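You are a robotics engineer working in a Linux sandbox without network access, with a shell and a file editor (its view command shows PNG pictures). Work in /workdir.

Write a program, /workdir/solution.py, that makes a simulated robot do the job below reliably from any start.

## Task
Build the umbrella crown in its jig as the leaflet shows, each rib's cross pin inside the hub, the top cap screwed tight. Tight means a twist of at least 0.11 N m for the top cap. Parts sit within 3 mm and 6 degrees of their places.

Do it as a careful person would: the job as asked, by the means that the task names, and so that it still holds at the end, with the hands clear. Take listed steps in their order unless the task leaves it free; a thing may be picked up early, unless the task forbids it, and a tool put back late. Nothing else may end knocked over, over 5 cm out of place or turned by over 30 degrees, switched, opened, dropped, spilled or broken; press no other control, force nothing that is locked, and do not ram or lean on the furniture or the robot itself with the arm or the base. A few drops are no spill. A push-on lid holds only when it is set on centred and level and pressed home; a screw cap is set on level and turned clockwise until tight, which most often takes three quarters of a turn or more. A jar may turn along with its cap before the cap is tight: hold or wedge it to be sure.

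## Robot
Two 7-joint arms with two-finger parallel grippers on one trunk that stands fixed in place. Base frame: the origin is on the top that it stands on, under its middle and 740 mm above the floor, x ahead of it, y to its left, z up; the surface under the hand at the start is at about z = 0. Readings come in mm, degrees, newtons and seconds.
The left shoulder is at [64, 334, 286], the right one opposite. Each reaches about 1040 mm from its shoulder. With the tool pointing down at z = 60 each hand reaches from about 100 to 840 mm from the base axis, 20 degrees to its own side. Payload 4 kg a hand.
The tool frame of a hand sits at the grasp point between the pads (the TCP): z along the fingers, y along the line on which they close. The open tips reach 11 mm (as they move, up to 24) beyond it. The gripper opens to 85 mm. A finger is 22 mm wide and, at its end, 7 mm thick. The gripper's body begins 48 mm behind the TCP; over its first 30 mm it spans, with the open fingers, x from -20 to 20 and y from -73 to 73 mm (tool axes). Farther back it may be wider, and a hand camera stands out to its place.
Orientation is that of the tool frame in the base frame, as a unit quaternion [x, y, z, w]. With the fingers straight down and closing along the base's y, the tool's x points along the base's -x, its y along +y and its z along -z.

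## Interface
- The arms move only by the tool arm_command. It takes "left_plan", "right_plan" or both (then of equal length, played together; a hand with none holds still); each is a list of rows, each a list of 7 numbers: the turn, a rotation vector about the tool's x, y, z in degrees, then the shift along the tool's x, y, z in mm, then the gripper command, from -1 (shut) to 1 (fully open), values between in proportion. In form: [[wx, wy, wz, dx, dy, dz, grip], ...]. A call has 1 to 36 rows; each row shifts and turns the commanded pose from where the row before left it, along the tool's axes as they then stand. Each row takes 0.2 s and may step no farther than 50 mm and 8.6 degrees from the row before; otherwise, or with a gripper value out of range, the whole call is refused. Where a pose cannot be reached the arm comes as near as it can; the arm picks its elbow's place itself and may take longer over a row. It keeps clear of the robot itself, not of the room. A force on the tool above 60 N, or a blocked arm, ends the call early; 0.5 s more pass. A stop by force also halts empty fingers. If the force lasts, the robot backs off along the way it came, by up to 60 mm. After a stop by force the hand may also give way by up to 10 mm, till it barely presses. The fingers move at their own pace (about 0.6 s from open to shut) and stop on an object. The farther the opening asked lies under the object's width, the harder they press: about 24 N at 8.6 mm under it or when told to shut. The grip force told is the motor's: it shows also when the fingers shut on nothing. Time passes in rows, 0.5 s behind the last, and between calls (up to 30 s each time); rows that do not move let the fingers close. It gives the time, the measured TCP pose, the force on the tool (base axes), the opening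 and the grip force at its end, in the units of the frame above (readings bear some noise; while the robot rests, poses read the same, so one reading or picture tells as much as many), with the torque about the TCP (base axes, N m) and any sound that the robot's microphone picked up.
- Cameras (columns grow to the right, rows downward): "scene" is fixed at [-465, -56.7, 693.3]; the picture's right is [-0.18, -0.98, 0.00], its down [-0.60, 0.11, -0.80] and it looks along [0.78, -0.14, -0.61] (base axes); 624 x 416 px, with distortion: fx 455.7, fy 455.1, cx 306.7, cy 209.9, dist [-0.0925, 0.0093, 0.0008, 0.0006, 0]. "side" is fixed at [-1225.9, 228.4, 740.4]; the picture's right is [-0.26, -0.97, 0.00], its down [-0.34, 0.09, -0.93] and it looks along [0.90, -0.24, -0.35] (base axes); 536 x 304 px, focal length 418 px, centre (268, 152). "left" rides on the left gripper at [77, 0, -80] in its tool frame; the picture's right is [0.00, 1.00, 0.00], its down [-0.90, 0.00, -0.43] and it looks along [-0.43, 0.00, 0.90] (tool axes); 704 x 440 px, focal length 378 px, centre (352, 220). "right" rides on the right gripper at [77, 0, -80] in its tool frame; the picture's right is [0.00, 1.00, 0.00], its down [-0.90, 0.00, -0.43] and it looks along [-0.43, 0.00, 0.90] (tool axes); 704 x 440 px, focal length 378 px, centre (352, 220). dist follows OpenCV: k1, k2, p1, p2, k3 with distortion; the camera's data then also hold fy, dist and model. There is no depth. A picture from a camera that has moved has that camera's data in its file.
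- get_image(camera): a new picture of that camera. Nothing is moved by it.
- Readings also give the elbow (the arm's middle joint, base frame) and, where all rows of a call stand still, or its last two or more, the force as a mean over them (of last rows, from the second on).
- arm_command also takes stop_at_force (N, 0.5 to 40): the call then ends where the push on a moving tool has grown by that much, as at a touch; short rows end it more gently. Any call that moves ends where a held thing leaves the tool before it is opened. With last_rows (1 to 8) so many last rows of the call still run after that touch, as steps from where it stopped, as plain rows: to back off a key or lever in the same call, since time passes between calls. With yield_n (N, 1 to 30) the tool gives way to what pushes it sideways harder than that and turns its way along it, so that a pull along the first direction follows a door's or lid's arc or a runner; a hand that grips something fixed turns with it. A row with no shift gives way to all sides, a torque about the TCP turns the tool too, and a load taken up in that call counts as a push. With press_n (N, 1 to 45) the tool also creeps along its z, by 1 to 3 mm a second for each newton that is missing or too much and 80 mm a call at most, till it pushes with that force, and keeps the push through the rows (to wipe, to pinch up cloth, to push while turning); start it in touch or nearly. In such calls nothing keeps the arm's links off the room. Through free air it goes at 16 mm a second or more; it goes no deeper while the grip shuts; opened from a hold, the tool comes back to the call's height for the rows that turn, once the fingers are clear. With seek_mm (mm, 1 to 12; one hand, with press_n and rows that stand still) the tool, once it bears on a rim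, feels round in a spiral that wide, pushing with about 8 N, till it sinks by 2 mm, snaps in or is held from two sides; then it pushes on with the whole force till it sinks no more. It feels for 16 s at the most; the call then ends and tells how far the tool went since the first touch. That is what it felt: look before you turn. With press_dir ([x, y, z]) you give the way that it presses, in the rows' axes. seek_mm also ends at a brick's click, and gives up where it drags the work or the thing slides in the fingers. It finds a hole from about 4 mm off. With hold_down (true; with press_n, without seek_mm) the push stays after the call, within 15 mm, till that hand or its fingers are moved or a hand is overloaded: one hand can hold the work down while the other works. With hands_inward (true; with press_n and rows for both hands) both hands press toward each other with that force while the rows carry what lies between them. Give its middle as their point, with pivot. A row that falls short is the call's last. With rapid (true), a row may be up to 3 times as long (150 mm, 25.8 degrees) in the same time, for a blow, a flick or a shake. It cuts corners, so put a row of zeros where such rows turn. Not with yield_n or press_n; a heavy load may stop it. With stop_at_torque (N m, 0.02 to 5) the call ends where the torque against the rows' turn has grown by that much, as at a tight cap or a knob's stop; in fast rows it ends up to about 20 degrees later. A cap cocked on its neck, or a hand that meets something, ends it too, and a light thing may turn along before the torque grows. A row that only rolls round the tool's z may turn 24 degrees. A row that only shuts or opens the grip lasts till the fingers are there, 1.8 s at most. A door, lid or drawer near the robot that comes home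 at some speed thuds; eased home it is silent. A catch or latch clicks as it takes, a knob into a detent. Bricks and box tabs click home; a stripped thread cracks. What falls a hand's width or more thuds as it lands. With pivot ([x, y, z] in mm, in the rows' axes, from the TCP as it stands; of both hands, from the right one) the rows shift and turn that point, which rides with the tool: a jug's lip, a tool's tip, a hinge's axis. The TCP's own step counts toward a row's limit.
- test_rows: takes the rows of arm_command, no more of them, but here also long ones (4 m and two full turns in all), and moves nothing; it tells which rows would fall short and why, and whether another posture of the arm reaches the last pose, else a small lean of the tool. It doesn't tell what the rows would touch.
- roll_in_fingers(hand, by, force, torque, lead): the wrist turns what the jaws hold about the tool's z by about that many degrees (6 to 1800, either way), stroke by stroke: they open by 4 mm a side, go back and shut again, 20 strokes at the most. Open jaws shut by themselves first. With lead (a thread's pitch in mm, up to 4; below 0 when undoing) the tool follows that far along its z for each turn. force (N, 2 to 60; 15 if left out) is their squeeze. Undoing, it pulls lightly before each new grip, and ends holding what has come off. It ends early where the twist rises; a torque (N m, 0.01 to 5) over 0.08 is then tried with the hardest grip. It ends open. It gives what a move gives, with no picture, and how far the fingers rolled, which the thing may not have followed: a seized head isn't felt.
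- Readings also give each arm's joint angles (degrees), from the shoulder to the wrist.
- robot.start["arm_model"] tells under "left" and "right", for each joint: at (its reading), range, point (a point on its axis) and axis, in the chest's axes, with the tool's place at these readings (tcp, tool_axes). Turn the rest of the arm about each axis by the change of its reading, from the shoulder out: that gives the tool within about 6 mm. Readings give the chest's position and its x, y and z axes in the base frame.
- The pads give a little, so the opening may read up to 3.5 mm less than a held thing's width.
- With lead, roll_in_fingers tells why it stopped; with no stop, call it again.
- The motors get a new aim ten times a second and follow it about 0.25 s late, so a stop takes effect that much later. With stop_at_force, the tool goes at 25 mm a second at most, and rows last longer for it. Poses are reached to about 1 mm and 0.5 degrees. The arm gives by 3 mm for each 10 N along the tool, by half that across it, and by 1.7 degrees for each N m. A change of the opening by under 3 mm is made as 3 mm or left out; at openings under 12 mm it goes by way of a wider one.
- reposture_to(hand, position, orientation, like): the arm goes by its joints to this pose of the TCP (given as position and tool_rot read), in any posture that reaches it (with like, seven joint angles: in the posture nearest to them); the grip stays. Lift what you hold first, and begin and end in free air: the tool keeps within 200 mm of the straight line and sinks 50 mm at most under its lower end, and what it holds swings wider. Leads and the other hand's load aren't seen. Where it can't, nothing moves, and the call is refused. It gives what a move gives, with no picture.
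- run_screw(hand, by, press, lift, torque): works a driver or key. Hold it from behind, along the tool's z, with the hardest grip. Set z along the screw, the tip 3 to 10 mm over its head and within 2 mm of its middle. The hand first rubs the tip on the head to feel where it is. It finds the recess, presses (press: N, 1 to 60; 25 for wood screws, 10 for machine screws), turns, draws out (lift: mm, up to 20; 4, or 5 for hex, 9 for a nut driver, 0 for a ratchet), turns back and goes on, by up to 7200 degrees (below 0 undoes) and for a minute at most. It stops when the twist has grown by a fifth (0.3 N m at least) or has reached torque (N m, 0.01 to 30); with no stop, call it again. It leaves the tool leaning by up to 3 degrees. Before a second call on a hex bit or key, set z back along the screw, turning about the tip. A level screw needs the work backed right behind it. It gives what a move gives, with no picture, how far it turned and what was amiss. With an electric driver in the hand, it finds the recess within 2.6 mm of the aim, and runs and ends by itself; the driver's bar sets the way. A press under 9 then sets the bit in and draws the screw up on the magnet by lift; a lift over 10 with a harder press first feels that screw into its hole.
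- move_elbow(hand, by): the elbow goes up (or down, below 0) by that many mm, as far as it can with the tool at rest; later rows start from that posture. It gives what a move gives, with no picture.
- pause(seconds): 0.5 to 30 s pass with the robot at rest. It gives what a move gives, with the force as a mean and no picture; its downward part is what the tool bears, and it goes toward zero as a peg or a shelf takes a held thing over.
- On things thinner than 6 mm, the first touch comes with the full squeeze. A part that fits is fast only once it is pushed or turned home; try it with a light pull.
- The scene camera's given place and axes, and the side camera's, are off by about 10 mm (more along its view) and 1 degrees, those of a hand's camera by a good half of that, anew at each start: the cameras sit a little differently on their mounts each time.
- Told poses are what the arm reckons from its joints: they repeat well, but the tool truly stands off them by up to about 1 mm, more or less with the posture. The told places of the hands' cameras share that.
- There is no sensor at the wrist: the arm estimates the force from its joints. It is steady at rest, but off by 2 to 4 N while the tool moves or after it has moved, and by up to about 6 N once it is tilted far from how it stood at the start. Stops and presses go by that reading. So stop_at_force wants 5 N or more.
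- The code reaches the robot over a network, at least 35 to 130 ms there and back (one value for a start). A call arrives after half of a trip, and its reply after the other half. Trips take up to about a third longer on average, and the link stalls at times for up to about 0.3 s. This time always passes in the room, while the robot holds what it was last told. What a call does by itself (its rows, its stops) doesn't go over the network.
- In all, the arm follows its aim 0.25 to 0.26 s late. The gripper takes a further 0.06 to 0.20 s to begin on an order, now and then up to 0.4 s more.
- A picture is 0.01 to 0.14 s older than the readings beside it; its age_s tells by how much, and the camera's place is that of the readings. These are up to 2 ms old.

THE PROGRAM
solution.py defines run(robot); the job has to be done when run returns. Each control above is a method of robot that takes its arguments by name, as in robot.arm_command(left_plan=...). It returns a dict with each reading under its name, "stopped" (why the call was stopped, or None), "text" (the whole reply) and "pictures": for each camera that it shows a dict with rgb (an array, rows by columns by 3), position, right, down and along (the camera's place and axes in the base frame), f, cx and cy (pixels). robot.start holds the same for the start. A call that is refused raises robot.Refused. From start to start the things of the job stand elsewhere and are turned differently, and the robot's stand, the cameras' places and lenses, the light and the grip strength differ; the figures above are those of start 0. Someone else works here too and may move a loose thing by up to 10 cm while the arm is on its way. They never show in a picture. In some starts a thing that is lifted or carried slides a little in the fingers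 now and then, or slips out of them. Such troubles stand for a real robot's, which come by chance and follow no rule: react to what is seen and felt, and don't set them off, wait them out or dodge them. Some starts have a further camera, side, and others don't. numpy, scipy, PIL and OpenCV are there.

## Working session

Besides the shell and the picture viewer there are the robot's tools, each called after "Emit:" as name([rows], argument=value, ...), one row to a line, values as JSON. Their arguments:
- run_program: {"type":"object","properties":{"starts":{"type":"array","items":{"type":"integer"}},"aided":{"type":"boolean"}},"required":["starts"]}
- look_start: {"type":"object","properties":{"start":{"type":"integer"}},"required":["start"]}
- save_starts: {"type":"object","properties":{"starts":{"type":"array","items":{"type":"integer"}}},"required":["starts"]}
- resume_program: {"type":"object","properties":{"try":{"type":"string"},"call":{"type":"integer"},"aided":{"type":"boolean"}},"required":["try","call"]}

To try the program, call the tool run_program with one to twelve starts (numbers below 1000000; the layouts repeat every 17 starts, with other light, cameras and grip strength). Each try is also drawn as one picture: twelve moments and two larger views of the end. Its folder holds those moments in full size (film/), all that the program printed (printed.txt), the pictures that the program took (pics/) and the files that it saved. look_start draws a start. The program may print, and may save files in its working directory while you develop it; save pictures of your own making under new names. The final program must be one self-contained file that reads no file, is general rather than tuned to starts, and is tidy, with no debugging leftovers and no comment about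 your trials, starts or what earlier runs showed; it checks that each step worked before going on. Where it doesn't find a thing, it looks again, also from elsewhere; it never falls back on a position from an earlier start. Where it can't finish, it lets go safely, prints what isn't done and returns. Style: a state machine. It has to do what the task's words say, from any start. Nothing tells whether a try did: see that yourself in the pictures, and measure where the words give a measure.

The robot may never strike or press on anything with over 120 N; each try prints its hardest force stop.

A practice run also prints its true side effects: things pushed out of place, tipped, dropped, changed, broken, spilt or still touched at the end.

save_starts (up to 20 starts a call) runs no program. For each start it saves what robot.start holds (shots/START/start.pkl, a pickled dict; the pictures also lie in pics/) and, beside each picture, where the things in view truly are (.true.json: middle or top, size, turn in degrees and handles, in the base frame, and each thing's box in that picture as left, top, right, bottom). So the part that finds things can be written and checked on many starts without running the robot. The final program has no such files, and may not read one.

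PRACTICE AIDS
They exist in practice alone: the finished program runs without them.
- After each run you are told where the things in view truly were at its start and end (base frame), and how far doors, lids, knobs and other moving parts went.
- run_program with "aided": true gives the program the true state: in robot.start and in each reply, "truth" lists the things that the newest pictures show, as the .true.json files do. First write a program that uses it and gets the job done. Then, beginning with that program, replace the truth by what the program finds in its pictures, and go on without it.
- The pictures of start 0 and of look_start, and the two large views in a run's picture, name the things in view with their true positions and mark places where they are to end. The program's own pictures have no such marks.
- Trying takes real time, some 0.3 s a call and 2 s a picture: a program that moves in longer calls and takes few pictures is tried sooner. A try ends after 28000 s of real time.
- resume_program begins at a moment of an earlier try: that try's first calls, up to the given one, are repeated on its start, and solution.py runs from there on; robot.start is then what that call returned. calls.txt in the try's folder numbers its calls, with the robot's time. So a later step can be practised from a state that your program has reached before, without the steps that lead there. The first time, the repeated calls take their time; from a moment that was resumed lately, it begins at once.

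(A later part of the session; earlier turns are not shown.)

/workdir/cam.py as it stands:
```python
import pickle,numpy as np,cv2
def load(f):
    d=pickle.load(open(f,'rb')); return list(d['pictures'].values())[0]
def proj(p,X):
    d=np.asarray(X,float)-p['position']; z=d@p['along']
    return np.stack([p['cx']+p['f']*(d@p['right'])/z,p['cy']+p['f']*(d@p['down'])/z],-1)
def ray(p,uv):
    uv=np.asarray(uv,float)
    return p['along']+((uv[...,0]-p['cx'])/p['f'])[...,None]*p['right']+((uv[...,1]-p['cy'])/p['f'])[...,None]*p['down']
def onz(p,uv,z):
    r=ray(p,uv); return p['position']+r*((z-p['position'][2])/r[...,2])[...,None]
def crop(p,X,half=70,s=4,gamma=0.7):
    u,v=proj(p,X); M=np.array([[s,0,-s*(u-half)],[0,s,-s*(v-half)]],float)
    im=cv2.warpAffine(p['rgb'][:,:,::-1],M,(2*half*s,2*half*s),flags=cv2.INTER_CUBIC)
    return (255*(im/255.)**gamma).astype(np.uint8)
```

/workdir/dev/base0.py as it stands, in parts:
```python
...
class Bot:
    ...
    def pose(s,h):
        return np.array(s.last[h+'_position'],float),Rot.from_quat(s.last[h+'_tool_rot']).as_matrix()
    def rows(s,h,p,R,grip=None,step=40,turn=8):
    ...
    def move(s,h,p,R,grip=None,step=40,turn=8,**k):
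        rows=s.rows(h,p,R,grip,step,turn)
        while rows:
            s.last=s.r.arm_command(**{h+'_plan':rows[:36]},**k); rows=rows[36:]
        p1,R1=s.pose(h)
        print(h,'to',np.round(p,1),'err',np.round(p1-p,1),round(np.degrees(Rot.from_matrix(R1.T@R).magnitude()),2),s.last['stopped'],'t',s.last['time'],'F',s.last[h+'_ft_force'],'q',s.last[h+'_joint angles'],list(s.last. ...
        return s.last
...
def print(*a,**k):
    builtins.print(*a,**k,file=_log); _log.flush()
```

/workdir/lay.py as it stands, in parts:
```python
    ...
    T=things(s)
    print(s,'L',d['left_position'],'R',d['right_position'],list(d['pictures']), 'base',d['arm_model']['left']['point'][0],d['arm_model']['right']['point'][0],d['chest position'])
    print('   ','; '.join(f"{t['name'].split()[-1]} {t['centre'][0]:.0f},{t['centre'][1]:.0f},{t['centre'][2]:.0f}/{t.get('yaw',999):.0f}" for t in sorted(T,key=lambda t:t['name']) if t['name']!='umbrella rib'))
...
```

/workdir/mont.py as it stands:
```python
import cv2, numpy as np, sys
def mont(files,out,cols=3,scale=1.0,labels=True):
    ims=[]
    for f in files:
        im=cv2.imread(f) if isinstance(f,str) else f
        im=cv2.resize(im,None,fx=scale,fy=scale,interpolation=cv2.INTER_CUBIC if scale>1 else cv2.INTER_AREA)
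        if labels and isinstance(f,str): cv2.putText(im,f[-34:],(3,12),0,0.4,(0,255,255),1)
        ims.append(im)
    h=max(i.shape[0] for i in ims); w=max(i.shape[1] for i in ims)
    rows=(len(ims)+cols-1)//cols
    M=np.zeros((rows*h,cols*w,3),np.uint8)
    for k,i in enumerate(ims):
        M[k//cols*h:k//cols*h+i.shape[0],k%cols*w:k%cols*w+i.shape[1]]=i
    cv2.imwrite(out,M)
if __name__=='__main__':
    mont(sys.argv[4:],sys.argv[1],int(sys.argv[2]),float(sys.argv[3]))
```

View /workdir/v/a.png

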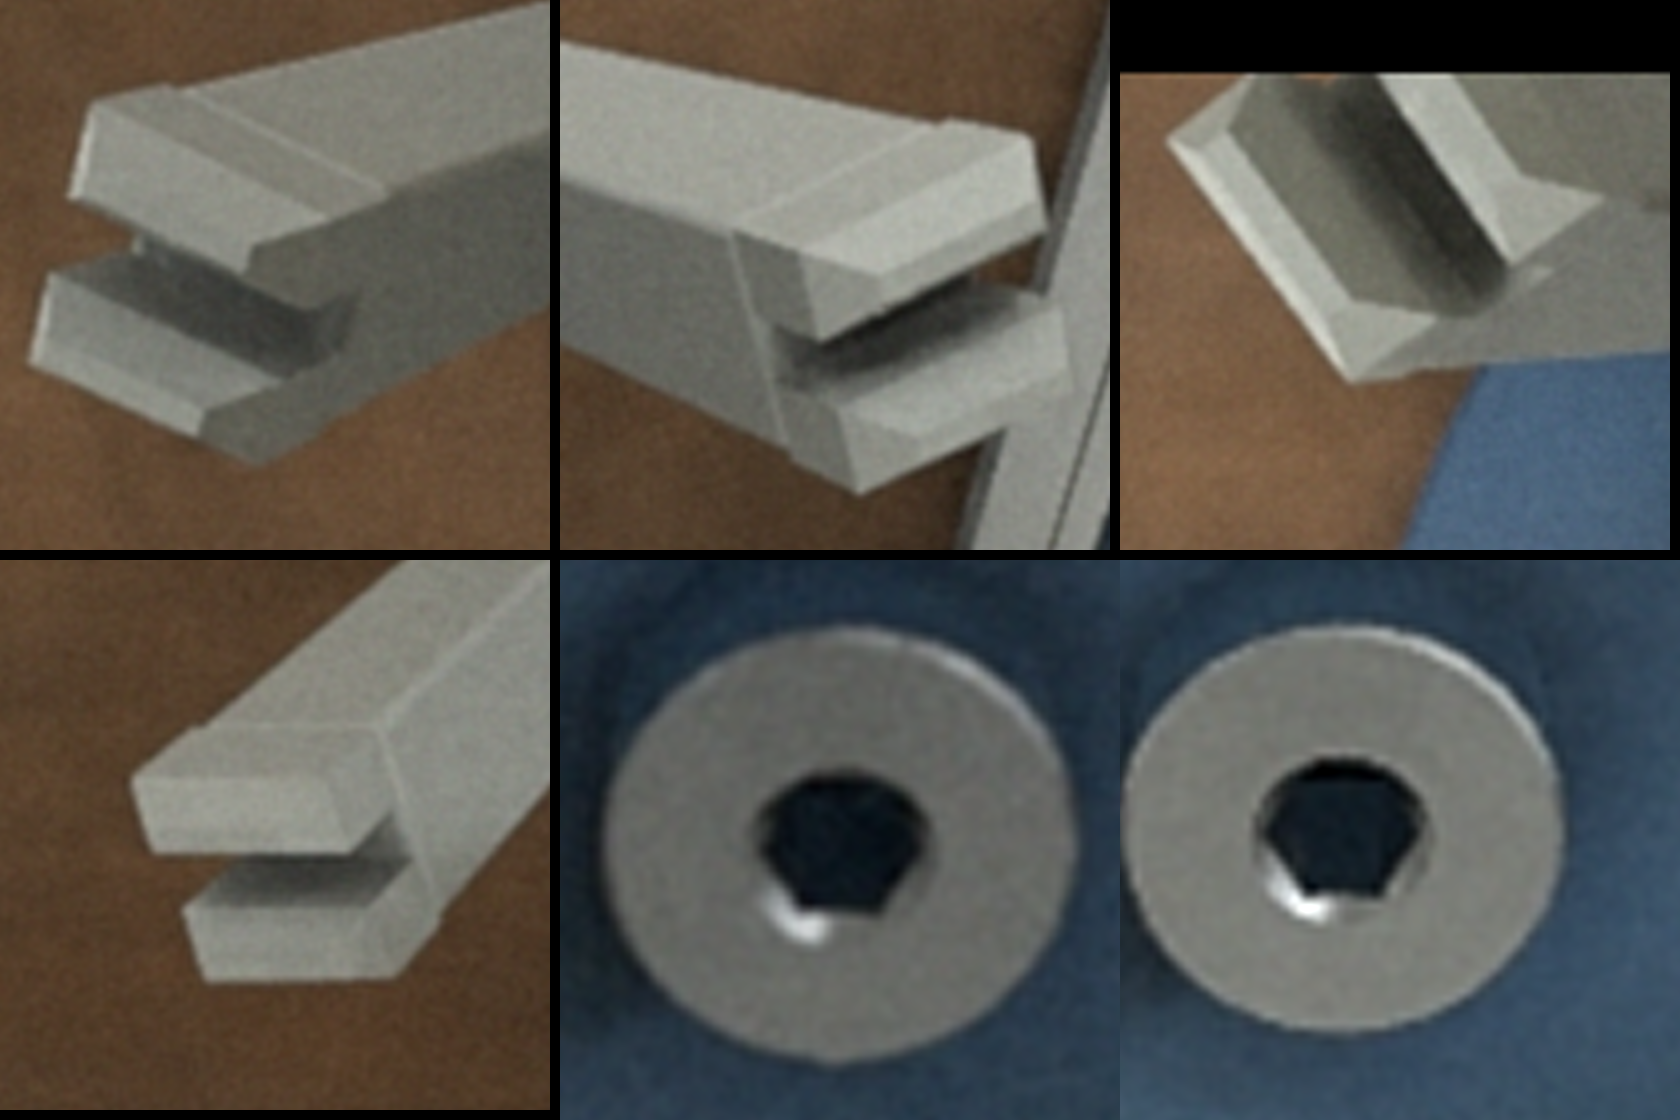

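```bash
cd /workdir; cat > dev/eng0.py <<'E'
import numpy as np, cv2, pickle
from scipy.spatial.transform import Rotation as Rot
from scipy.optimize import least_squares
from scipy.ndimage import gaussian_filter1d
class View:
    def __init__(s,p):
        s.rgb=p['rgb'].astype(np.float32); s.f=p['f']; s.c=np.array([p['cx'],p['cy']])
        A=np.stack([p['right'],p['down'],p['along']],1); u,_,vt=np.linalg.svd(A)
        s.R0=u@vt; s.C0=np.array(p['position'],float); s.mount(np.zeros(6))
    def mount(s,m):
        s.R=s.R0@Rot.from_rotvec(np.radians(m[3:6])).as_matrix(); s.C=s.C0+s.R0@m[:3]; return s
    def project(s,P):
        q=(np.asarray(P,float)-s.C)@s.R
        return s.c+s.f*q[...,:2]/q[...,2:]
    def ray(s,uv):
        uv=np.asarray(uv,float); d=(uv-s.c)/s.f
        return np.concatenate([d,np.ones_like(d[...,:1])],-1)@s.R.T
    def onz(s,uv,z):
        r=s.ray(uv); return s.C+r*((z-s.C[2])/r[...,2:])
def load(f):
    d=pickle.load(open(f,'rb')); v=View(list(d['pictures'].values())[0]); v.d=d; return v
def edges(v,P,T,reach,axis=None):
    uv=v.project(P); t=v.project(P+0.1*T)-uv; t/=np.linalg.norm(t,axis=1,keepdims=True)+1e-9
    n=np.stack([t[:,1],-t[:,0]],1)
    s=np.arange(-reach-3,reach+3.01,0.5)
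    g=uv[:,None,None]+s[None,:,None,None]*n[:,None,None]+np.array([-2,-1,0,1,2.])[None,None,:,None]*t[:,None,None]
    g=g.astype(np.float32).reshape(len(P),-1,2)
    prof=cv2.remap(v.rgb,g[...,0],g[...,1],cv2.INTER_LINEAR).reshape(len(P),len(s),-1,3).mean(2)
    d=gaussian_filter1d(prof,1.6,axis=1,order=1)*2
    m=np.linalg.norm(d,axis=2) if axis is None else d@axis
    k=np.argmax(m[:,6:-6],1)+6; i=np.arange(len(P))
    a,b,c=m[i,k-1],m[i,k],m[i,k+1]
    off=s[k]+0.25*(a-c)/np.minimum(a-2*b+c,-1e-6)
    H,W=v.rgb.shape[:2]
    ok=(b>=a)&(b>=c)&(b>3)&(uv[:,0]>reach+4)&(uv[:,0]<W-reach-5)&(uv[:,1]>reach+4)&(uv[:,1]<H-reach-5)
    return uv+off[:,None]*n,n,ok,b
def circle(c,r,z,n,a0=0,a1=360):
    a=np.radians(a0+(np.arange(n)+.5)/n*(a1-a0))
    return np.stack([c[0]+r*np.cos(a),c[1]+r*np.sin(a),z+0*a],1),np.stack([-np.sin(a),np.cos(a),0*a],1)
def seg(a,b,n):
    a=np.array(a,float);b=np.array(b,float); t=(np.arange(n)+.5)/n
    return a+t[:,None]*(b-a),np.tile((b-a)/np.linalg.norm(b-a),(n,1))
def rz(a): return Rot.from_euler('z',a,degrees=True).as_matrix()
def fingers(uv):
    return (uv[:,1]>305)&(abs(uv[:,0]-352)>112)
E
cat > fitjig.py <<'E'
import sys,glob; sys.path.insert(0,'dev')
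from eng0 import *
np.set_printoptions(precision=2,suppress=True,linewidth=170)
def model(q,C):
    x,y,yaw,R,zd,rs,zs,r0,r1,w,zt=q
    out=[circle((x,y),R,zd,120),circle((x,y),rs,zs,40)]
    for k in range(6):
        M=rz(yaw+60*k); cs=[M@np.array([a,b,0])+[x,y,0] for a,b in[(r0,-w),(r1,-w),(r1,w),(r0,w)]]
        mid=np.mean(cs,0)[:2]-C[:2]
        ang=[np.arctan2(mid[0]*(c[1]-C[1])-mid[1]*(c[0]-C[0]),mid@(c[:2]-C[:2])) for c in cs]
        for j in (np.argmin(ang),np.argmax(ang)): out.append(seg(cs[j]+[0,0,zd+4],cs[j]+[0,0,85],14))
        out.append(seg(cs[0]+[0,0,zd],cs[3]+[0,0,zd],4))
    return np.concatenate([o[0] for o in out]),np.concatenate([o[1] for o in out])
for hand in 'LR':
    V=[load(f) for f in sorted(glob.glob(f'runs/006_start6/{hand}*.pkl'))]
    x=np.array([0,0,0,0,0,0,329,152,30,111,10,15,30,90,102,7,100.])
    for reach in (14,10,6,3,2,2):
        obs=[]
        for v in V:
            v.mount(x[:6]); P,T=model(x[6:],v.C); e,n,ok,b=edges(v,P,T,reach); ok&=~fingers(e)
            ok[:120]&=edges(v,P,T,reach,np.array([.7,0,-.7]))[3][:120]>4 if reach<0 else True
            obs.append((e,n,ok,v.C.copy()))
        def res(x,V=V,obs=obs):
            return np.concatenate([(((v.mount(x[:6]).project(model(x[6:],C)[0])-e)*n).sum(1))[ok] for v,(e,n,ok,C) in zip(V,obs)]+[[x[-1]-100]])
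        r=least_squares(res,x,loss='cauchy',f_scale=max(0.4,reach/6),max_nfev=15); x=r.x
        print(hand,reach,x,np.median(abs(r.fun)).round(3))
    for v,o in zip(V,obs):
        e,n,ok,C=o; P=model(x[6:],C)[0]
        f=lambda d:(((v.mount(x[:6]+d).project(P)-e)*n).sum(1))[ok]
        r=least_squares(f,np.zeros(6),loss='cauchy',f_scale=0.4)
        S=np.array([x[6],x[7],30]); a=v.mount(x[:6]).onz(v.mount(x[:6]+r.x).project(S),30)-S
        print('  ',v.R0@r.x[:3],v.R0@r.x[3:],np.median(abs(f(np.zeros(6)))).round(2),np.median(abs(r.fun)).round(2),'socket seen off',a[:2])
    np.save(f'v/cal6{hand}.npy',x)
E
time python3 fitjig.py
```

```text
L 14 [ -3.05   0.29  -1.28   0.63   0.65   0.04 330.78 155.93  30.35 111.67  17.45  14.13  37.49  88.66  99.99   7.85 100.  ] 0.498
L 10 [ -3.58  -6.37  13.19   0.63   0.75   0.18 330.83 156.    30.16 111.54   2.03  15.01  23.56  88.28  99.77   7.84 100.  ] 0.292
L 6 [ -3.67  -5.    10.55   0.65   0.77   0.21 330.83 155.98  30.13 111.57   4.95  15.02  26.68  88.24  99.71   7.86 100.  ] 0.282
L 3 [ -3.58  -3.81   8.31   0.67   0.75   0.25 330.84 155.97  30.09 111.68   7.23  15.02  29.18  88.23  99.66   7.89 100.  ] 0.247
L 2 [ -3.55  -3.85   8.41   0.68   0.74   0.26 330.85 155.96  30.07 111.69   7.09  15.01  29.06  88.24  99.64   7.91 100.  ] 0.238
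L 2 [ -3.55  -3.86   8.44   0.68   0.74   0.26 330.85 155.96  30.07 111.69   7.06  15.01  29.03  88.24  99.64   7.91 100.  ] 0.239
   [-0.28  0.22 -0.16] [-0.02 -0.02 -0.02] 0.23 0.17 socket seen off [ 0. -0.]
   [ 0.11  0.13 -0.06] [-0.04  0.   -0.02] 0.24 0.16 socket seen off [-0.  0.]
   [-0.29 -0.05 -0.82] [ 0.02 -0.13 -0.02] 0.23 0.15 socket seen off [-0.  0.]
   [-0.27 -0.53 -0.77] [ 0.12 -0.06  0.02] 0.25 0.18 socket seen off [ 0. -0.]
   [0.22 0.2  0.29] [-0.05  0.09 -0.03] 0.17 0.16 socket seen off [0. 0.]
   [ 0.25  0.25 -0.22] [-0.02  0.02 -0.03] 0.28 0.19 socket seen off [-0. -0.]
   [0.16 0.18 0.07] [-0.06  0.06 -0.03] 0.22 0.17 socket seen off [-0. -0.]
   [ 0.03  0.06 -0.03] [-0.01  0.06 -0.03] 0.34 0.19 socket seen off [0. 0.]
   [ 0.41 -0.29  0.4 ] [ 0.06  0.07 -0.03] 0.44 0.2 socket seen off [0. 0.]
   [ 0.57  0.33 -0.16] [-0.08  0.11 -0.03] 0.22 0.15 socket seen off [ 0. -0.]
   [-0.05 -0.09 -0.07] [-0.   -0.02  0.01] 0.17 0.15 socket seen off [-0. -0.]
R 14 [  3.22   1.42 -11.58  -0.41  -0.34   0.15 329.53 154.71  30.15 112.14  14.16  14.84  35.1   88.83 100.16   7.88 100.  ] 0.46
R 10 [  3.18   8.96 -26.62  -0.33  -0.34   0.22 329.45 154.63  30.09 112.13  30.85  15.02  52.55  88.75 100.33   7.84 100.  ] 0.354
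R 6 [  3.24   7.95 -24.41  -0.32  -0.35   0.21 329.44 154.6   30.08 112.14  28.42  15.02  50.23  88.7  100.28   7.86 100.  ] 0.326
R 3 [  3.31   6.67 -21.56  -0.31  -0.37   0.22 329.43 154.59  30.06 112.26  25.04  15.01  47.11  88.7  100.25   7.88 100.  ] 0.297
R 2 [  3.34   6.09 -20.26  -0.3   -0.38   0.23 329.43 154.59  30.05 112.3   23.5   15.01  45.7   88.71 100.22   7.9  100.  ] 0.284
R 2 [  3.33   6.32 -20.76  -0.3   -0.38   0.23 329.43 154.59  30.05 112.31  24.05  15.01  46.25  88.71 100.23   7.9  100.  ] 0.285
   [0.36 0.25 0.55] [-0.07  0.06  0.01] 0.16 0.13 socket seen off [0. 0.]
   [ 0.1  -0.1  -0.14] [0.01 0.06 0.  ] 0.23 0.14 socket seen off [-0.  0.]
   [ 0.09 -0.12 -0.65] [ 0.04  0.01 -0.03] 0.19 0.12 socket seen off [-0. -0.]
   [-0.21 -0.61 -0.77] [ 0.15 -0.06  0.03] 0.21 0.15 socket seen off [-0.  0.]
   [ 0.27 -0.05 -0.27] [ 0.07  0.07 -0.  ] 0.25 0.14 socket seen off [-0. -0.]
   [-0.19 -0.04 -0.14] [0.01 0.03 0.03] 0.45 0.15 socket seen off [-0. -0.]
   [ 0.46 -0.4   0.11] [ 0.09  0.14 -0.03] 0.23 0.15 socket seen off [0. 0.]
   [ 0.21 -0.32  0.11] [ 0.11  0.09 -0.01] 0.33 0.18 socket seen off [ 0. -0.]
   [ 0.51 -0.62  0.13] [ 0.09  0.09 -0.  ] 0.35 0.18 socket seen off [0. 0.]
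   [ 0.37 -0.42 -0.15] [ 0.15  0.07 -0.06] 0.36 0.15 socket seen off [ 0. -0.]
   [ 0.52 -0.25  0.43] [ 0.03  0.07 -0.04] 0.4 0.14 socket seen off [ 0. -0.]
real	0m16.005s
user	0m22.559s
sys	0m0.364s
```

```bash
cd /workdir; cat > dev/arm0.py <<'E'
import numpy as np, cv2, pickle, time, builtins
from scipy.spatial.transform import Rotation as Rot
_log=open('log.txt','w')
def print(*a,**k):
    builtins.print(*a,**k,file=_log); _log.flush()
np.set_printoptions(precision=2,suppress=True,linewidth=170)
def rot(v): return cv2.Rodrigues(np.radians(np.asarray(v,float)))[0]
def rotvec(R): return np.degrees(Rot.from_matrix(R).as_rotvec())
def rz(a): return rot([0,0,a])
DOWN=np.diag([-1.,1,-1])
def down(yaw,pitch=0): return rz(yaw)@rot([0,-pitch,0])@DOWN
class Arm:
    def __init__(s,robot,h):
        s.r=robot; s.h=h; s.last=robot.start; s.grip=1.
        m=robot.start['arm_model'][h]; o=np.array(robot.start['chest position'])
        s.at=np.array(m['at']); s.lim=np.array(m['range']); s.pts=np.array(m['point'])+o; s.ax=np.array(m['axis']); s.ax/=np.linalg.norm(s.ax,axis=1)[:,None]
        s.tcp=np.array(m['tcp'])+o; s.tR=np.array(m['tool_axes']).T
        s.p,s.R=s.told()
    def told(s): return np.array(s.last[s.h+'_position'],float),Rot.from_quat(s.last[s.h+'_tool_rot']).as_matrix()
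    @property
    def q(s): return np.array(s.last[s.h+'_joint angles'])
    def fk(s,q):
        R=np.eye(3); t=np.zeros(3); P=[];A=[]
        for i in range(7):
            P.append(R@s.pts[i]+t); A.append(R@s.ax[i])
            Ri=rot(s.ax[i]*(q[i]-s.at[i])); t=t+R@(s.pts[i]-Ri@s.pts[i]); R=R@Ri
        return R@s.tcp+t,R@s.tR,np.array(P),np.array(A)
    def ik(s,p,R):
        d=p-309*R[:,2]-s.pts[0]; sg=s.ax[0][2]
        q=np.array([sg*np.degrees(np.arctan2(d[1],d[0])),30,0,100,0,50,0.])
        p0,R0,P,A=s.fk(q); q[6]=rotvec(R@R0.T)@A[6]
        for it in range(30):
            p0,R0,P,A=s.fk(q); e=np.r_[p-p0,300*np.radians(rotvec(R@R0.T))]
            if np.abs(e).max()<0.05: break
            J=np.vstack([np.cross(A,p0-P).T,300*A.T]); J[:,2]=0
            dq=np.degrees(J.T@np.linalg.solve(J@J.T+25*np.eye(6),e)); q+=dq*min(1,25/np.abs(dq).max())
        q=(q+180)%360-180
        return q,np.abs(e).max()
    def say(s,tag):
        p,R=s.told(); print(s.h,tag,'cmd',s.p,'err',p-s.p,rotvec(R@s.R.T),s.last['stopped'],'t',s.last['time'],'F',s.last[s.h+'_ft_force'],'gap',s.last[s.h+'_finger_gap'],'q',s.q.round().astype(int))
    def jump(s,p,R):
        p=np.array(p,float); q,e=s.ik(p,R); print('like',q.round(),round(e,2))
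        try: s.last=s.r.reposture_to(hand=s.h,position=[float(v) for v in p],orientation=[float(v) for v in Rot.from_matrix(R).as_quat()],like=[float(v) for v in q])
        except s.r.Refused as x: print('refused',x); return False
        s.p,s.R=p,R; s.say('jump'); return True
    def rows(s,p,R,step=40,turn=8):
        w=rotvec(s.R.T@R); n=int(max(1,np.ceil(np.linalg.norm(p-s.p)/step),np.ceil(np.linalg.norm(w)/turn)))
        return [[float(v) for v in (*(w/n),*((s.R@rot(w*i/n)).T@(p-s.p)/n),s.grip)] for i in range(n)]
    def move(s,p=None,R=None,gap=None,step=40,turn=8,rest=0,**k):
        p=s.p if p is None else np.array(p,float); R=s.R if R is None else R
        if gap is not None: s.grip=gap/42.5-1
        rows=s.rows(p,R,step,turn)+[[0,0,0,0,0,0,s.grip]]*rest
        while rows:
            s.last=s.r.arm_command(**{s.h+'_plan':rows[:36]},**k); rows=rows[36:]
        s.p,s.R=p,R; s.say('move')
        if s.last['stopped']: s.p,s.R=s.told()
    def shot(s,name,cam=None):
        cam=cam or s.h
        p=s.r.get_image(camera=cam)['pictures'][cam]
        pickle.dump(dict(pictures={cam:p},hand=s.h,cmd=(s.p,s.R),read={k:v for k,v in s.last.items() if k not in('pictures','truth')}),open(name+'.pkl','wb'))
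        return p
E
cat dev/arm0.py - > solution.py <<'E'
def run(robot):
    L=Arm(robot,'left'); Rr=Arm(robot,'right')
    J=np.array([330,155,0.])
    Rr.jump([330,-200,300],down(-120))
    L.jump(J+[0,0,250],down(-150)); print(L.last['text'])
    i=0
    def sh():
        nonlocal i
        L.shot(f'S{i:02d}'); i+=1
    L.move(J+[0,0,160]); sh()
    L.last=robot.pause(seconds=1); L.say('pause'); sh()
    for k in range(6):
        L.move(L.p+[0.4,0,0]); sh()
    for k in range(4):
        L.move(L.p+[0,-0.5,0]); sh()
    for k in range(3):
        L.move(L.p+[-0.5,0.5,0]); sh()
    p=L.p.copy()
    for d in ([0,0,10],[10,0,0],[-10,0,0],[0,10,0],[0,0,-10],[0,0,40]):
        L.move(p+d); L.move(p); sh()
    for k in range(4):
        L.move(L.p+[0,0,-5],step=2.5); sh()
    L.jump([400,600,150],down(180))
    for g in (85,40,26,9,0):
        L.move([400,600,40],gap=g,rest=2); L.move([400,600,0],step=2,stop_at_force=6); print(L.last['stopped'])
        L.last=robot.pause(seconds=1); L.say('pause')
        L.move(L.p+[0,0,-2]);L.last=robot.pause(seconds=1); L.say('pause')
        L.move([400,600,40]); L.last=robot.pause(seconds=1); L.say('pause')
    print(L.last['text'])
E
```

```text
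(no output)
```

Emit:
run_program(starts=[6])

```text
start 6: the program ran to its end; ended at 104 s after 94 calls; force stops 0; side effects: none; picture: runs/007_start6/film.png
truly, at the start (base frame, mm): umbrella shaft middle [293.0, 408.0, 65.0], turned -125.0 degrees; black runner middle [413.0, 378.0, 16.0], turned -159.0 degrees; buffer spring middle [354.0, 339.0, 10.0], turned 27.0 degrees; slotted hub middle [418.0, 524.0, 10.0], turned -55.0 degrees; brass lock plate middle [524.0, 450.0, 5.0], turned -114.0 degrees; red washer middle [203.0, 354.0, 3.0], turned -109.0 degrees; umbrella rib middle [218.0, 20.0, 15.0], turned -14.0 degrees; umbrella rib middle [210.0, -9.0, 15.0], turned -16.0 degrees; umbrella rib middle [202.0, -38.0, 15.0], turned -15.0 degrees; umbrella rib middle [194.0, -67.0, 15.0], turned -14.0 degrees; umbrella rib middle [186.0, -96.0, 15.0], turned -15.0 degrees; umbrella rib middle [178.0, -125.0, 15.0], turned -16.0 degrees; top cap middle [394.0, 457.0, 9.0], turned -12.0 degrees; crown leaflet middle [612.0, 135.0, 133.0], turned -85.0 degrees; shaft stand middle [293.0, 408.0, 13.0], turned -125.0 degrees; rib rest middle [194.0, -51.0, 6.0], turned -105.0 degrees
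truly, at the end (base frame, mm): umbrella shaft middle [293.0, 408.0, 65.0], turned -125.0 degrees; black runner middle [413.0, 378.0, 16.0], turned -159.0 degrees; buffer spring middle [354.0, 339.0, 10.0], turned 27.0 degrees; slotted hub middle [418.0, 524.0, 10.0], turned -55.0 degrees; brass lock plate middle [524.0, 450.0, 5.0], turned -114.0 degrees; red washer middle [203.0, 354.0, 3.0], turned -109.0 degrees; umbrella rib middle [218.0, 20.0, 15.0], turned -14.0 degrees; umbrella rib middle [210.0, -9.0, 15.0], turned -16.0 degrees; umbrella rib middle [202.0, -38.0, 15.0], turned -15.0 degrees; umbrella rib middle [194.0, -67.0, 15.0], turned -14.0 degrees; umbrella rib middle [186.0, -96.0, 15.0], turned -15.0 degrees; umbrella rib middle [178.0, -125.0, 15.0], turned -16.0 degrees; top cap middle [394.0, 457.0, 9.0], turned -12.0 degrees; bare stem middle [396.0, 817.0, 15.0], turned -3.0 degrees; shaft stand middle [293.0, 408.0, 13.0], turned -125.0 degrees; bare stem middle [396.0, 852.0, 15.0], turned -1.0 degrees
truly, parts that move: white tip turns from 0 (shut) to 90 (open) degrees: -5 at the start, -5 to -5 on the way, -5 at the end
```

```bash
cd /workdir; R=$(ls -d runs/*start6 | tail -1); echo $R; grep -v '^right_\|^left_\|^chest' $R/log.txt | cut -c1-330 | sed 's/^left //' | awk 'NR<9 || NR>38'; cat > an1.py <<E
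import sys,glob; sys.path.insert(0,'dev')
exec(open('fitjig.py').read().split('for hand in')[0])
x=np.load('v/cal6L.npy')
ref=None
for f in sorted(glob.glob('$R/S*.pkl')):
    v=load(f); d=np.zeros(6)
    for reach in (4,2,2):
        v.mount(x[:6]+d); P,T=model(x[6:],v.C); e,n,ok,b=edges(v,P,T,reach); ok&=~fingers(e)
        d=least_squares(lambda d:(((v.mount(x[:6]+d).project(P)-e)*n).sum(1))[ok],d,loss='cauchy',f_scale=0.4).x
    v.mount(x[:6]); off=v.R.T@(v.d['cmd'][0]-v.C) if ref is None else off
    told=v.C+v.R@off
    v.mount(x[:6]+d); true=v.C+v.R@off
    c=v.d['cmd'][0]; ref=c if ref is None else ref
    print(f[-7:-4],'cmd',c-ref,'true-cmd',true-c,'cam-cmd',told-c,'tool-cmd',v.d['read']['left_position']-c)
E
python3 an1.py
```

```text
runs/007_start6
like [ 25.   0.   0. 108.   0.  72.  35.] 0.0
right jump cmd [ 330. -200.  300.] err [ 0.1 -0.1 -0.2] [0.26 0.02 0.26] None t 5.8 F [1.9, 0.2, 0.4] gap 85.3 q [ 30   0   5 108   0  72  35]
like [ 33.   6.   0. 112.   0.  63. -63.] 0.01
jump cmd [330. 155. 250.] err [-0.4 -0.1 -0.4] [0.11 0.03 0.13] None t 10.4 F [0.0, -1.8, 0.9] gap 85.3 q [ 32   6   0 112   0  63 -63]
time: 10.4
move cmd [330. 155. 160.] err [-0.4  0.6 -0.6] [0.08 0.14 0.13] None t 11.7 F [-0.6, -0.6, 2.5] gap 85.3 q [ 32  14  -1 122   0  45 -63]
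pause cmd [330. 155. 160.] err [-0.1  0.2 -0.1] [0.11 0.03 0.13] None t 13.4 F [-0.3, -0.6, 2.5] gap 85.3 q [ 32  14  -1 122   0  44 -63]
move cmd [330.4 155.  160. ] err [-0.5  0.2 -0.1] [0.08 0.14 0.13] None t 14.4 F [-0.2, -0.7, 2.8] gap 85.3 q [ 32  14  -1 122   0  44 -63]
move cmd [400. 600.  40.] err [0.2 0.1 0. ] [ 0.11 -0.    0.11] None t 49.5 F [0.1, 0.3, 1.6] gap 85.3 q [-38  39   0 108   0  33  39]
move cmd [400. 600.   0.] err [-0.1  0.1 11. ] [ 0.11 -0.    0.11] stopped in row 17 (left hand): the force on the tool changed by as much as was asked; the commanded pose now lies on the row's line, as far along as the tool got t 53.6 F [-0.8, -0.9, 2.0] gap 85.3 q [-38  42   0 109   0  28  39]
stopped in row 17 (left hand): the force on the tool changed by as much as was asked; the commanded pose now lies on the row's line, as far along as the tool got
pause cmd [399.9 600.1  11. ] err [0. 0. 0.] [0. 0. 0.] None t 55.3 F [-0.7, -0.9, 1.8] gap 85.3 q [-38  42   0 109   0  28  39]
move cmd [399.9 600.1   9. ] err [0. 0. 2.] [0. 0. 0.] None t 56.1 F [-1.6, -1.3, 6.0] gap 85.3 q [-38  42   0 109   0  28  39]
pause cmd [399.9 600.1   9. ] err [0. 0. 2.] [0. 0. 0.] None t 57.8 F [-1.6, -1.3, 5.8] gap 85.3 q [-38  42   0 109   0  28  39]
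move cmd [400. 600.  40.] err [0.2 0.6 0.2] [ 0.   -0.11 -0.  ] None t 58.6 F [-1.4, 1.4, -1.0] gap 85.3 q [-38  39   0 108   0  33  39]
pause cmd [400. 600.  40.] err [ 0.   0.4 -0.3] [0. 0. 0.] None t 60.2 F [-1.6, 1.3, -1.0] gap 85.3 q [-38  39   0 108   0  33  39]
move cmd [400. 600.  40.] err [ 0.   0.4 -0.3] [0. 0. 0.] None t 62.1 F [-1.5, 1.4, -1.0] gap 40.7 q [-38  39   0 108   0  33  39]
move cmd [400. 600.   0.] err [-0.1  0.5 22.7] [0. 0. 0.] stopped in row 11 (left hand): the force on the tool changed by as much as was asked; the commanded pose now lies on the row's line, as far along as the tool got t 64.9 F [0.1, 0.8, 2.2] gap 40.7 q [-38  41   0 109   0  30  39]
stopped in row 11 (left hand): the force on the tool changed by as much as was asked; the commanded pose now lies on the row's line, as far along as the tool got
pause cmd [399.9 600.5  22.7] err [0. 0. 0.] [0. 0. 0.] None t 66.6 F [-0.1, 0.8, 1.8] gap 40.7 q [-38  41   0 109   0  30  39]
move cmd [399.9 600.5  20.7] err [0. 0. 2.] [0. 0. 0.] None t 67.4 F [-0.9, 0.1, 6.0] gap 40.7 q [-38  41   0 109   0  30  39]
pause cmd [399.9 600.5  20.7] err [0. 0. 2.] [0. 0. 0.] None t 69.0 F [-0.6, 0.2, 6.0] gap 40.7 q [-38  41   0 109   0  30  39]
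move cmd [400. 600.  40.] err [ 0.  -1.  -0.6] [0. 0. 0.] None t 69.8 F [-1.0, 0.5, -0.1] gap 40.7 q [-38  39   0 109   0  33  39]
pause cmd [400. 600.  40.] err [-0.1 -1.  -0.6] [0. 0. 0.] None t 71.5 F [-0.8, 0.7, 0.2] gap 40.7 q [-38  39   0 109   0  33  39]
move cmd [400. 600.  40.] err [-0.1 -1.  -0.6] [0. 0. 0.] None t 72.9 F [-0.7, 0.4, 0.2] gap 25.6 q [-38  39   0 109   0  33  39]
move cmd [400. 600.   0.] err [ 0.5 -0.3 24.1] [0. 0. 0.] stopped in row 10 (left hand): the force on the tool changed by as much as was asked; the commanded pose now lies on the row's line, as far along as the tool got t 75.5 F [-2.3, 0.0, 3.1] gap 25.6 q [-38  41   0 109   0  30  39]
stopped in row 10 (left hand): the force on the tool changed by as much as was asked; the commanded pose now lies on the row's line, as far along as the tool got
pause cmd [400.5 599.7  24.1] err [0. 0. 0.] [0. 0. 0.] None t 77.1 F [-2.0, -0.3, 2.9] gap 25.6 q [-38  41   0 109   0  30  39]
move cmd [400.5 599.7  22.1] err [0. 0. 2.] [0. 0. 0.] None t 78.0 F [-3.4, -0.9, 7.4] gap 25.6 q [-38  41   0 109   0  30  39]
pause cmd [400.5 599.7  22.1] err [0.  0.1 2. ] [0. 0. 0.] None t 79.6 F [-3.2, -0.8, 7.2] gap 25.6 q [-38  41   0 109   0  30  39]
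move cmd [400. 600.  40.] err [-0.9 -0.1  0.3] [0. 0. 0.] None t 80.4 F [-0.6, 0.0, -0.1] gap 25.6 q [-38  39   0 109   0  33  39]
pause cmd [400. 600.  40.] err [-0.9 -0.1  0. ] [0. 0. 0.] None t 82.1 F [-0.6, -0.3, 0.0] gap 25.6 q [-38  39   0 109   0  33  39]
move cmd [400. 600.  40.] err [-0.9  0.   0.1] [0. 0. 0.] None t 83.7 F [-0.5, -0.3, 0.0] gap 9.2 q [-38  39   0 109   0  33  39]
move cmd [400. 600.   0.] err [-0.6  0.  24.4] [0. 0. 0.] stopped in row 10 (left hand): the force on the tool changed by as much as was asked; the commanded pose now lies on the row's line, as far along as the tool got t 86.4 F [0.3, 0.6, 1.2] gap 9.2 q [-38  41   0 109   0  30  39]
stopped in row 10 (left hand): the force on the tool changed by as much as was asked; the commanded pose now lies on the row's line, as far along as the tool got
pause cmd [399.4 600.   24.4] err [0. 0. 0.] [0. 0. 0.] None t 88.0 F [0.6, 0.6, 1.0] gap 9.2 q [-38  41   0 109   0  30  39]
move cmd [399.4 600.   22.4] err [0. 0. 2.] [0. 0. 0.] None t 88.9 F [-0.6, 0.1, 5.2] gap 9.2 q [-38  41   0 109   0  30  39]
pause cmd [399.4 600.   22.4] err [0. 0. 2.] [0. 0. 0.] None t 90.5 F [-0.5, -0.2, 5.0] gap 9.2 q [-38  41   0 109   0  30  39]
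move cmd [400. 600.  40.] err [0.2 0.3 0.4] [0. 0. 0.] None t 91.3 F [-0.2, 0.2, 0.0] gap 9.2 q [-38  39   0 108   0  33  39]
pause cmd [400. 600.  40.] err [0.1 0.3 0. ] [0. 0. 0.] None t 93.0 F [-0.2, 0.1, -0.1] gap 9.2 q [-38  39   0 108   0  33  39]
move cmd [400. 600.  40.] err [0.1 0.3 0. ] [0. 0. 0.] None t 94.4 F [0.0, 0.0, 0.0] gap 0.0 q [-38  39   0 108   0  33  39]
move cmd [400. 600.   0.] err [ 0.2  0.3 24.2] [0. 0. 0.] stopped in row 10 (left hand): the force on the tool changed by as much as was asked; the commanded pose now lies on the row's line, as far along as the tool got t 97.1 F [-0.6, 1.4, 2.6] gap 0.0 q [-38  41   0 109   0  30  39]
stopped in row 10 (left hand): the force on the tool changed by as much as was asked; the commanded pose now lies on the row's line, as far along as the tool got
pause cmd [400.2 600.3  24.2] err [-0.1  0.   0. ] [0. 0. 0.] None t 98.7 F [-0.5, 1.3, 2.2] gap 0.0 q [-38  41   0 109   0  30  39]
move cmd [400.2 600.3  22.2] err [-0.1  0.   2. ] [0. 0. 0.] None t 99.5 F [-1.6, 0.6, 6.6] gap 0.0 q [-38  41   0 109   0  30  39]
pause cmd [400.2 600.3  22.2] err [-0.1  0.   2. ] [0. 0. 0.] None t 101.2 F [-1.6, 0.9, 6.4] gap 0.0 q [-38  41   0 109   0  30  39]
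move cmd [400. 600.  40.] err [ 0.5 -0.8 -0.3] [0. 0. 0.] None t 102.0 F [-1.4, 0.1, -0.2] gap 0.0 q [-38  39   0 108   0  33  38]
pause cmd [400. 600.  40.] err [-0.2 -0.6  0.1] [0. 0. 0.] None t 103.7 F [-1.0, 0.3, -0.2] gap 0.0 q [-38  39   0 108   0  33  38]
time: 103.7
S00 cmd [0. 0. 0.] true-cmd [ 0.36  0.18 -0.07] cam-cmd [ 0. -0. -0.] tool-cmd [-0.4  0.6 -0.6]
S01 cmd [0. 0. 0.] true-cmd [0.5  0.01 0.29] cam-cmd [ 0.1  -0.15  0.34] tool-cmd [-0.1  0.2 -0.1]
S02 cmd [0.4 0.  0. ] true-cmd [0.11 0.01 0.34] cam-cmd [-0.3  -0.15  0.34] tool-cmd [-0.5  0.2 -0.1]
S03 cmd [0.8 0.  0. ] true-cmd [ 0.53 -0.25  0.33] cam-cmd [ 0.16 -0.37  0.58] tool-cmd [-0.1 -0.1 -0.5]
S04 cmd [1.2 0.  0. ] true-cmd [ 0.14 -0.27  0.46] cam-cmd [-0.21 -0.38  0.77] tool-cmd [-0.6 -0.2 -0.2]
S05 cmd [1.6 0.  0. ] true-cmd [-0.27 -0.26  0.38] cam-cmd [-0.62 -0.37  0.67] tool-cmd [-1.  -0.2 -0.3]
S06 cmd [2. 0. 0.] true-cmd [ 0.73 -0.3   0.31] cam-cmd [ 0.38 -0.58  0.27] tool-cmd [ 0.2 -0.1 -0.3]
S07 cmd [2.4 0.  0. ] true-cmd [ 0.32 -0.31  0.38] cam-cmd [-0.01 -0.58  0.36] tool-cmd [-0.3 -0.2 -0.3]
S08 cmd [ 2.4 -0.5  0. ] true-cmd [0.33 0.19 0.35] cam-cmd [-0.01 -0.07  0.36] tool-cmd [-0.3  0.3 -0.3]
S09 cmd [ 2.4 -1.   0. ] true-cmd [ 1.03 -0.21  0.32] cam-cmd [ 0.69 -0.49  0.47] tool-cmd [ 0.3 -0.1 -0.3]
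S10 cmd [ 2.4 -1.5  0. ] true-cmd [ 0.14 -0.36  0.2 ] cam-cmd [-0.12 -0.55  0.36] tool-cmd [-0.5 -0.3 -0.5]
S11 cmd [ 2.4 -2.   0. ] true-cmd [0.22 0.21 0.21] cam-cmd [-0.01 -0.08  0.36] tool-cmd [-0.4  0.3 -0.4]
S12 cmd [ 1.9 -1.5  0. ] true-cmd [ 0.73 -0.32  0.19] cam-cmd [ 0.39 -0.57  0.36] tool-cmd [ 0.1 -0.2 -0.4]
S13 cmd [ 1.4 -1.   0. ] true-cmd [ 0.6  -0.02  0.24] cam-cmd [ 0.2  -0.3   0.36] tool-cmd [-0.1 -0.1 -0.4]
S14 cmd [ 0.9 -0.5  0. ] true-cmd [0.43 0.24 0.28] cam-cmd [0.22 0.15 0.43] tool-cmd [-0.1  0.4 -0.2]
S15 cmd [ 0.9 -0.5  0. ] true-cmd [0.48 0.15 0.78] cam-cmd [0.27 0.08 0.95] tool-cmd [-0.2  0.3  0.1]
S16 cmd [ 0.9 -0.5  0. ] true-cmd [ 0.43 -0.13  0.36] cam-cmd [ 0.14 -0.24  0.5 ] tool-cmd [-0.1  0.  -0.1]
S17 cmd [ 0.9 -0.5  0. ] true-cmd [ 0.61 -0.26  0.25] cam-cmd [ 0.39 -0.38  0.36] tool-cmd [-0.1 -0.1 -0.3]
S18 cmd [ 0.9 -0.5  0. ] true-cmd [ 0.06 -0.4   0.2 ] cam-cmd [-0.42 -0.49  0.23] tool-cmd [-0.7 -0.4 -0.3]
S19 cmd [ 0.9 -0.5  0. ] true-cmd [ 1.17 -0.03  0.81] cam-cmd [ 0.66 -0.33  1.03] tool-cmd [0.6 0.  0.4]
S20 cmd [ 0.9 -0.5  0. ] true-cmd [ 0.3  -0.08  0.29] cam-cmd [-0.08 -0.09  0.18] tool-cmd [-0.7  0.2 -0.6]
S21 cmd [ 0.9 -0.5 -5. ] true-cmd [0.13 0.32 0.42] cam-cmd [-0.25  0.05  0.58] tool-cmd [-0.5  0.6 -0.4]
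S22 cmd [  0.9  -0.5 -10. ] true-cmd [0.23 0.23 0.86] cam-cmd [-0.05 -0.06  0.99] tool-cmd [-0.4  0.4  0.2]
S23 cmd [  0.9  -0.5 -15. ] true-cmd [0.44 0.09 0.81] cam-cmd [ 0.01 -0.14  0.83] tool-cmd [-0.2  0.2  0.1]
S24 cmd [  0.9  -0.5 -20. ] true-cmd [0.46 0.07 0.73] cam-cmd [ 0.06 -0.13  0.76] tool-cmd [-0.2  0.1  0.1]
```

```bash
cd /workdir; cat dev/arm0.py - > solution.py <<'E'
def run(robot):
    L=Arm(robot,'left'); Rr=Arm(robot,'right')
    Rv=down(90,45)@rz(180)
    Rv=down(75,55)
    Rr.jump([330,-100,330],down(-60))
    Rr.jump([360,0,330],down(60,55)@rz(-90))
    L.jump([400,330,300],down(180)); L.move(gap=30,rest=2)
    Rr.shot('hand0')
    L.jump([400,330,300],down(90)); Rr.shot('hand1')
    for n,p,z,g in [('hub',[418,524],29,50),('cap',[394,457],28,42),('runner',[413,378],40,42),('plate',[524,450],23.5,46)]:
        L.jump([*p,200],down(180)); L.move(gap=g,rest=1); L.move([*p,z+20]); L.move([*p,z],step=5,rest=1)
        L.move(gap=0,rest=3); L.shot(n+'_g')
        L.move([*p,250]); L.shot(n+'_h')
        L.jump([400,230,300],down(180)); 
        Rh=down(-90,80)@rz(-90)
        if L.jump([410,110,330],Rh): Rr.shot(n+'_u')
        L.jump([420,130,340],down(-90,15)@rz(-90)); Rr.shot(n+'_s')
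        L.jump([*p,200],down(180)); L.move([*p,z+20]); L.move([*p,z+.3],step=5,rest=1); L.move(gap=g,rest=2); L.move([*p,200])
E
```

```text
(no output)
```

Emit:
run_program(starts=[6])

```text
start 6: the program ran to its end; ended at 187 s after 79 calls; force stops 0; side effects: none; picture: runs/008_start6/film.png
truly, at the start (base frame, mm): umbrella shaft middle [293.0, 408.0, 65.0], turned -125.0 degrees; black runner middle [413.0, 378.0, 16.0], turned -159.0 degrees; buffer spring middle [354.0, 339.0, 10.0], turned 27.0 degrees; slotted hub middle [418.0, 524.0, 10.0], turned -55.0 degrees; brass lock plate middle [524.0, 450.0, 5.0], turned -114.0 degrees; red washer middle [203.0, 354.0, 3.0], turned -109.0 degrees; umbrella rib middle [218.0, 20.0, 15.0], turned -14.0 degrees; umbrella rib middle [210.0, -9.0, 15.0], turned -16.0 degrees; umbrella rib middle [202.0, -38.0, 15.0], turned -15.0 degrees; umbrella rib middle [194.0, -67.0, 15.0], turned -14.0 degrees; umbrella rib middle [186.0, -96.0, 15.0], turned -15.0 degrees; umbrella rib middle [178.0, -125.0, 15.0], turned -16.0 degrees; top cap middle [394.0, 457.0, 9.0], turned -12.0 degrees; crown leaflet middle [612.0, 135.0, 133.0], turned -85.0 degrees; shaft stand middle [293.0, 408.0, 13.0], turned -125.0 degrees; rib rest middle [194.0, -51.0, 6.0], turned -105.0 degrees
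truly, at the end (base frame, mm): umbrella shaft middle [293.0, 408.0, 65.0], turned -125.0 degrees; black runner middle [414.0, 378.0, 16.0], turned -166.0 degrees; buffer spring middle [354.0, 339.0, 10.0], turned 27.0 degrees; slotted hub middle [418.0, 523.0, 10.0], turned -54.0 degrees; brass lock plate middle [523.0, 449.0, 5.0], turned -113.0 degrees; red washer middle [203.0, 354.0, 3.0], turned -109.0 degrees; umbrella rib middle [218.0, 20.0, 15.0], turned -14.0 degrees; umbrella rib middle [210.0, -9.0, 15.0], turned -16.0 degrees; umbrella rib middle [202.0, -38.0, 15.0], turned -15.0 degrees; umbrella rib middle [194.0, -67.0, 15.0], turned -14.0 degrees; umbrella rib middle [186.0, -96.0, 15.0], turned -15.0 degrees; umbrella rib middle [178.0, -125.0, 15.0], turned -16.0 degrees; top cap middle [456.0, 417.0, 9.0], turned -10.0 degrees; shaft stand middle [293.0, 408.0, 13.0], turned -125.0 degrees; crown leaflet middle [612.0, 135.0, 133.0], turned -85.0 degrees; rib rest middle [194.0, -51.0, 6.0], turned -105.0 degrees
truly, parts that move: white tip turns from 0 (shut) to 90 (open) degrees: -5 at the start, -5 to -5 on the way, -5 at the end
```

```bash
cd /workdir; R=$(ls -d runs/*start6 | tail -1); echo $R; grep 'refused\|stopped' $R/log.txt | cut -c1-300; grep -o 'gap [0-9.]*' $R/log.txt | uniq | tr '\n' ' '; python3 - <<E
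from cam import *
from mont import mont
import os
R='$R/'
mont([load(R+f+'.pkl')['rgb'][:,:,::-1] for f in ['hand0','hand1','hub_u','hub_s','cap_u','hub_h'] if os.path.exists(R+f+'.pkl')],'v/a.png',3,0.9)
E
```

```text
runs/008_start6
refused it found no way there; nothing moved
refused it found no way there; nothing moved
refused it found no way there; nothing moved
gap 85.3 gap 30.8 gap 49.6 gap 35.6 gap 49.6 gap 41.6 gap 0.0 gap 42.8 gap 42.4 gap 25.6 gap 25.2 gap 42.0 gap 46.1 gap 33.6 gap 46.8 gap 46.3 
```

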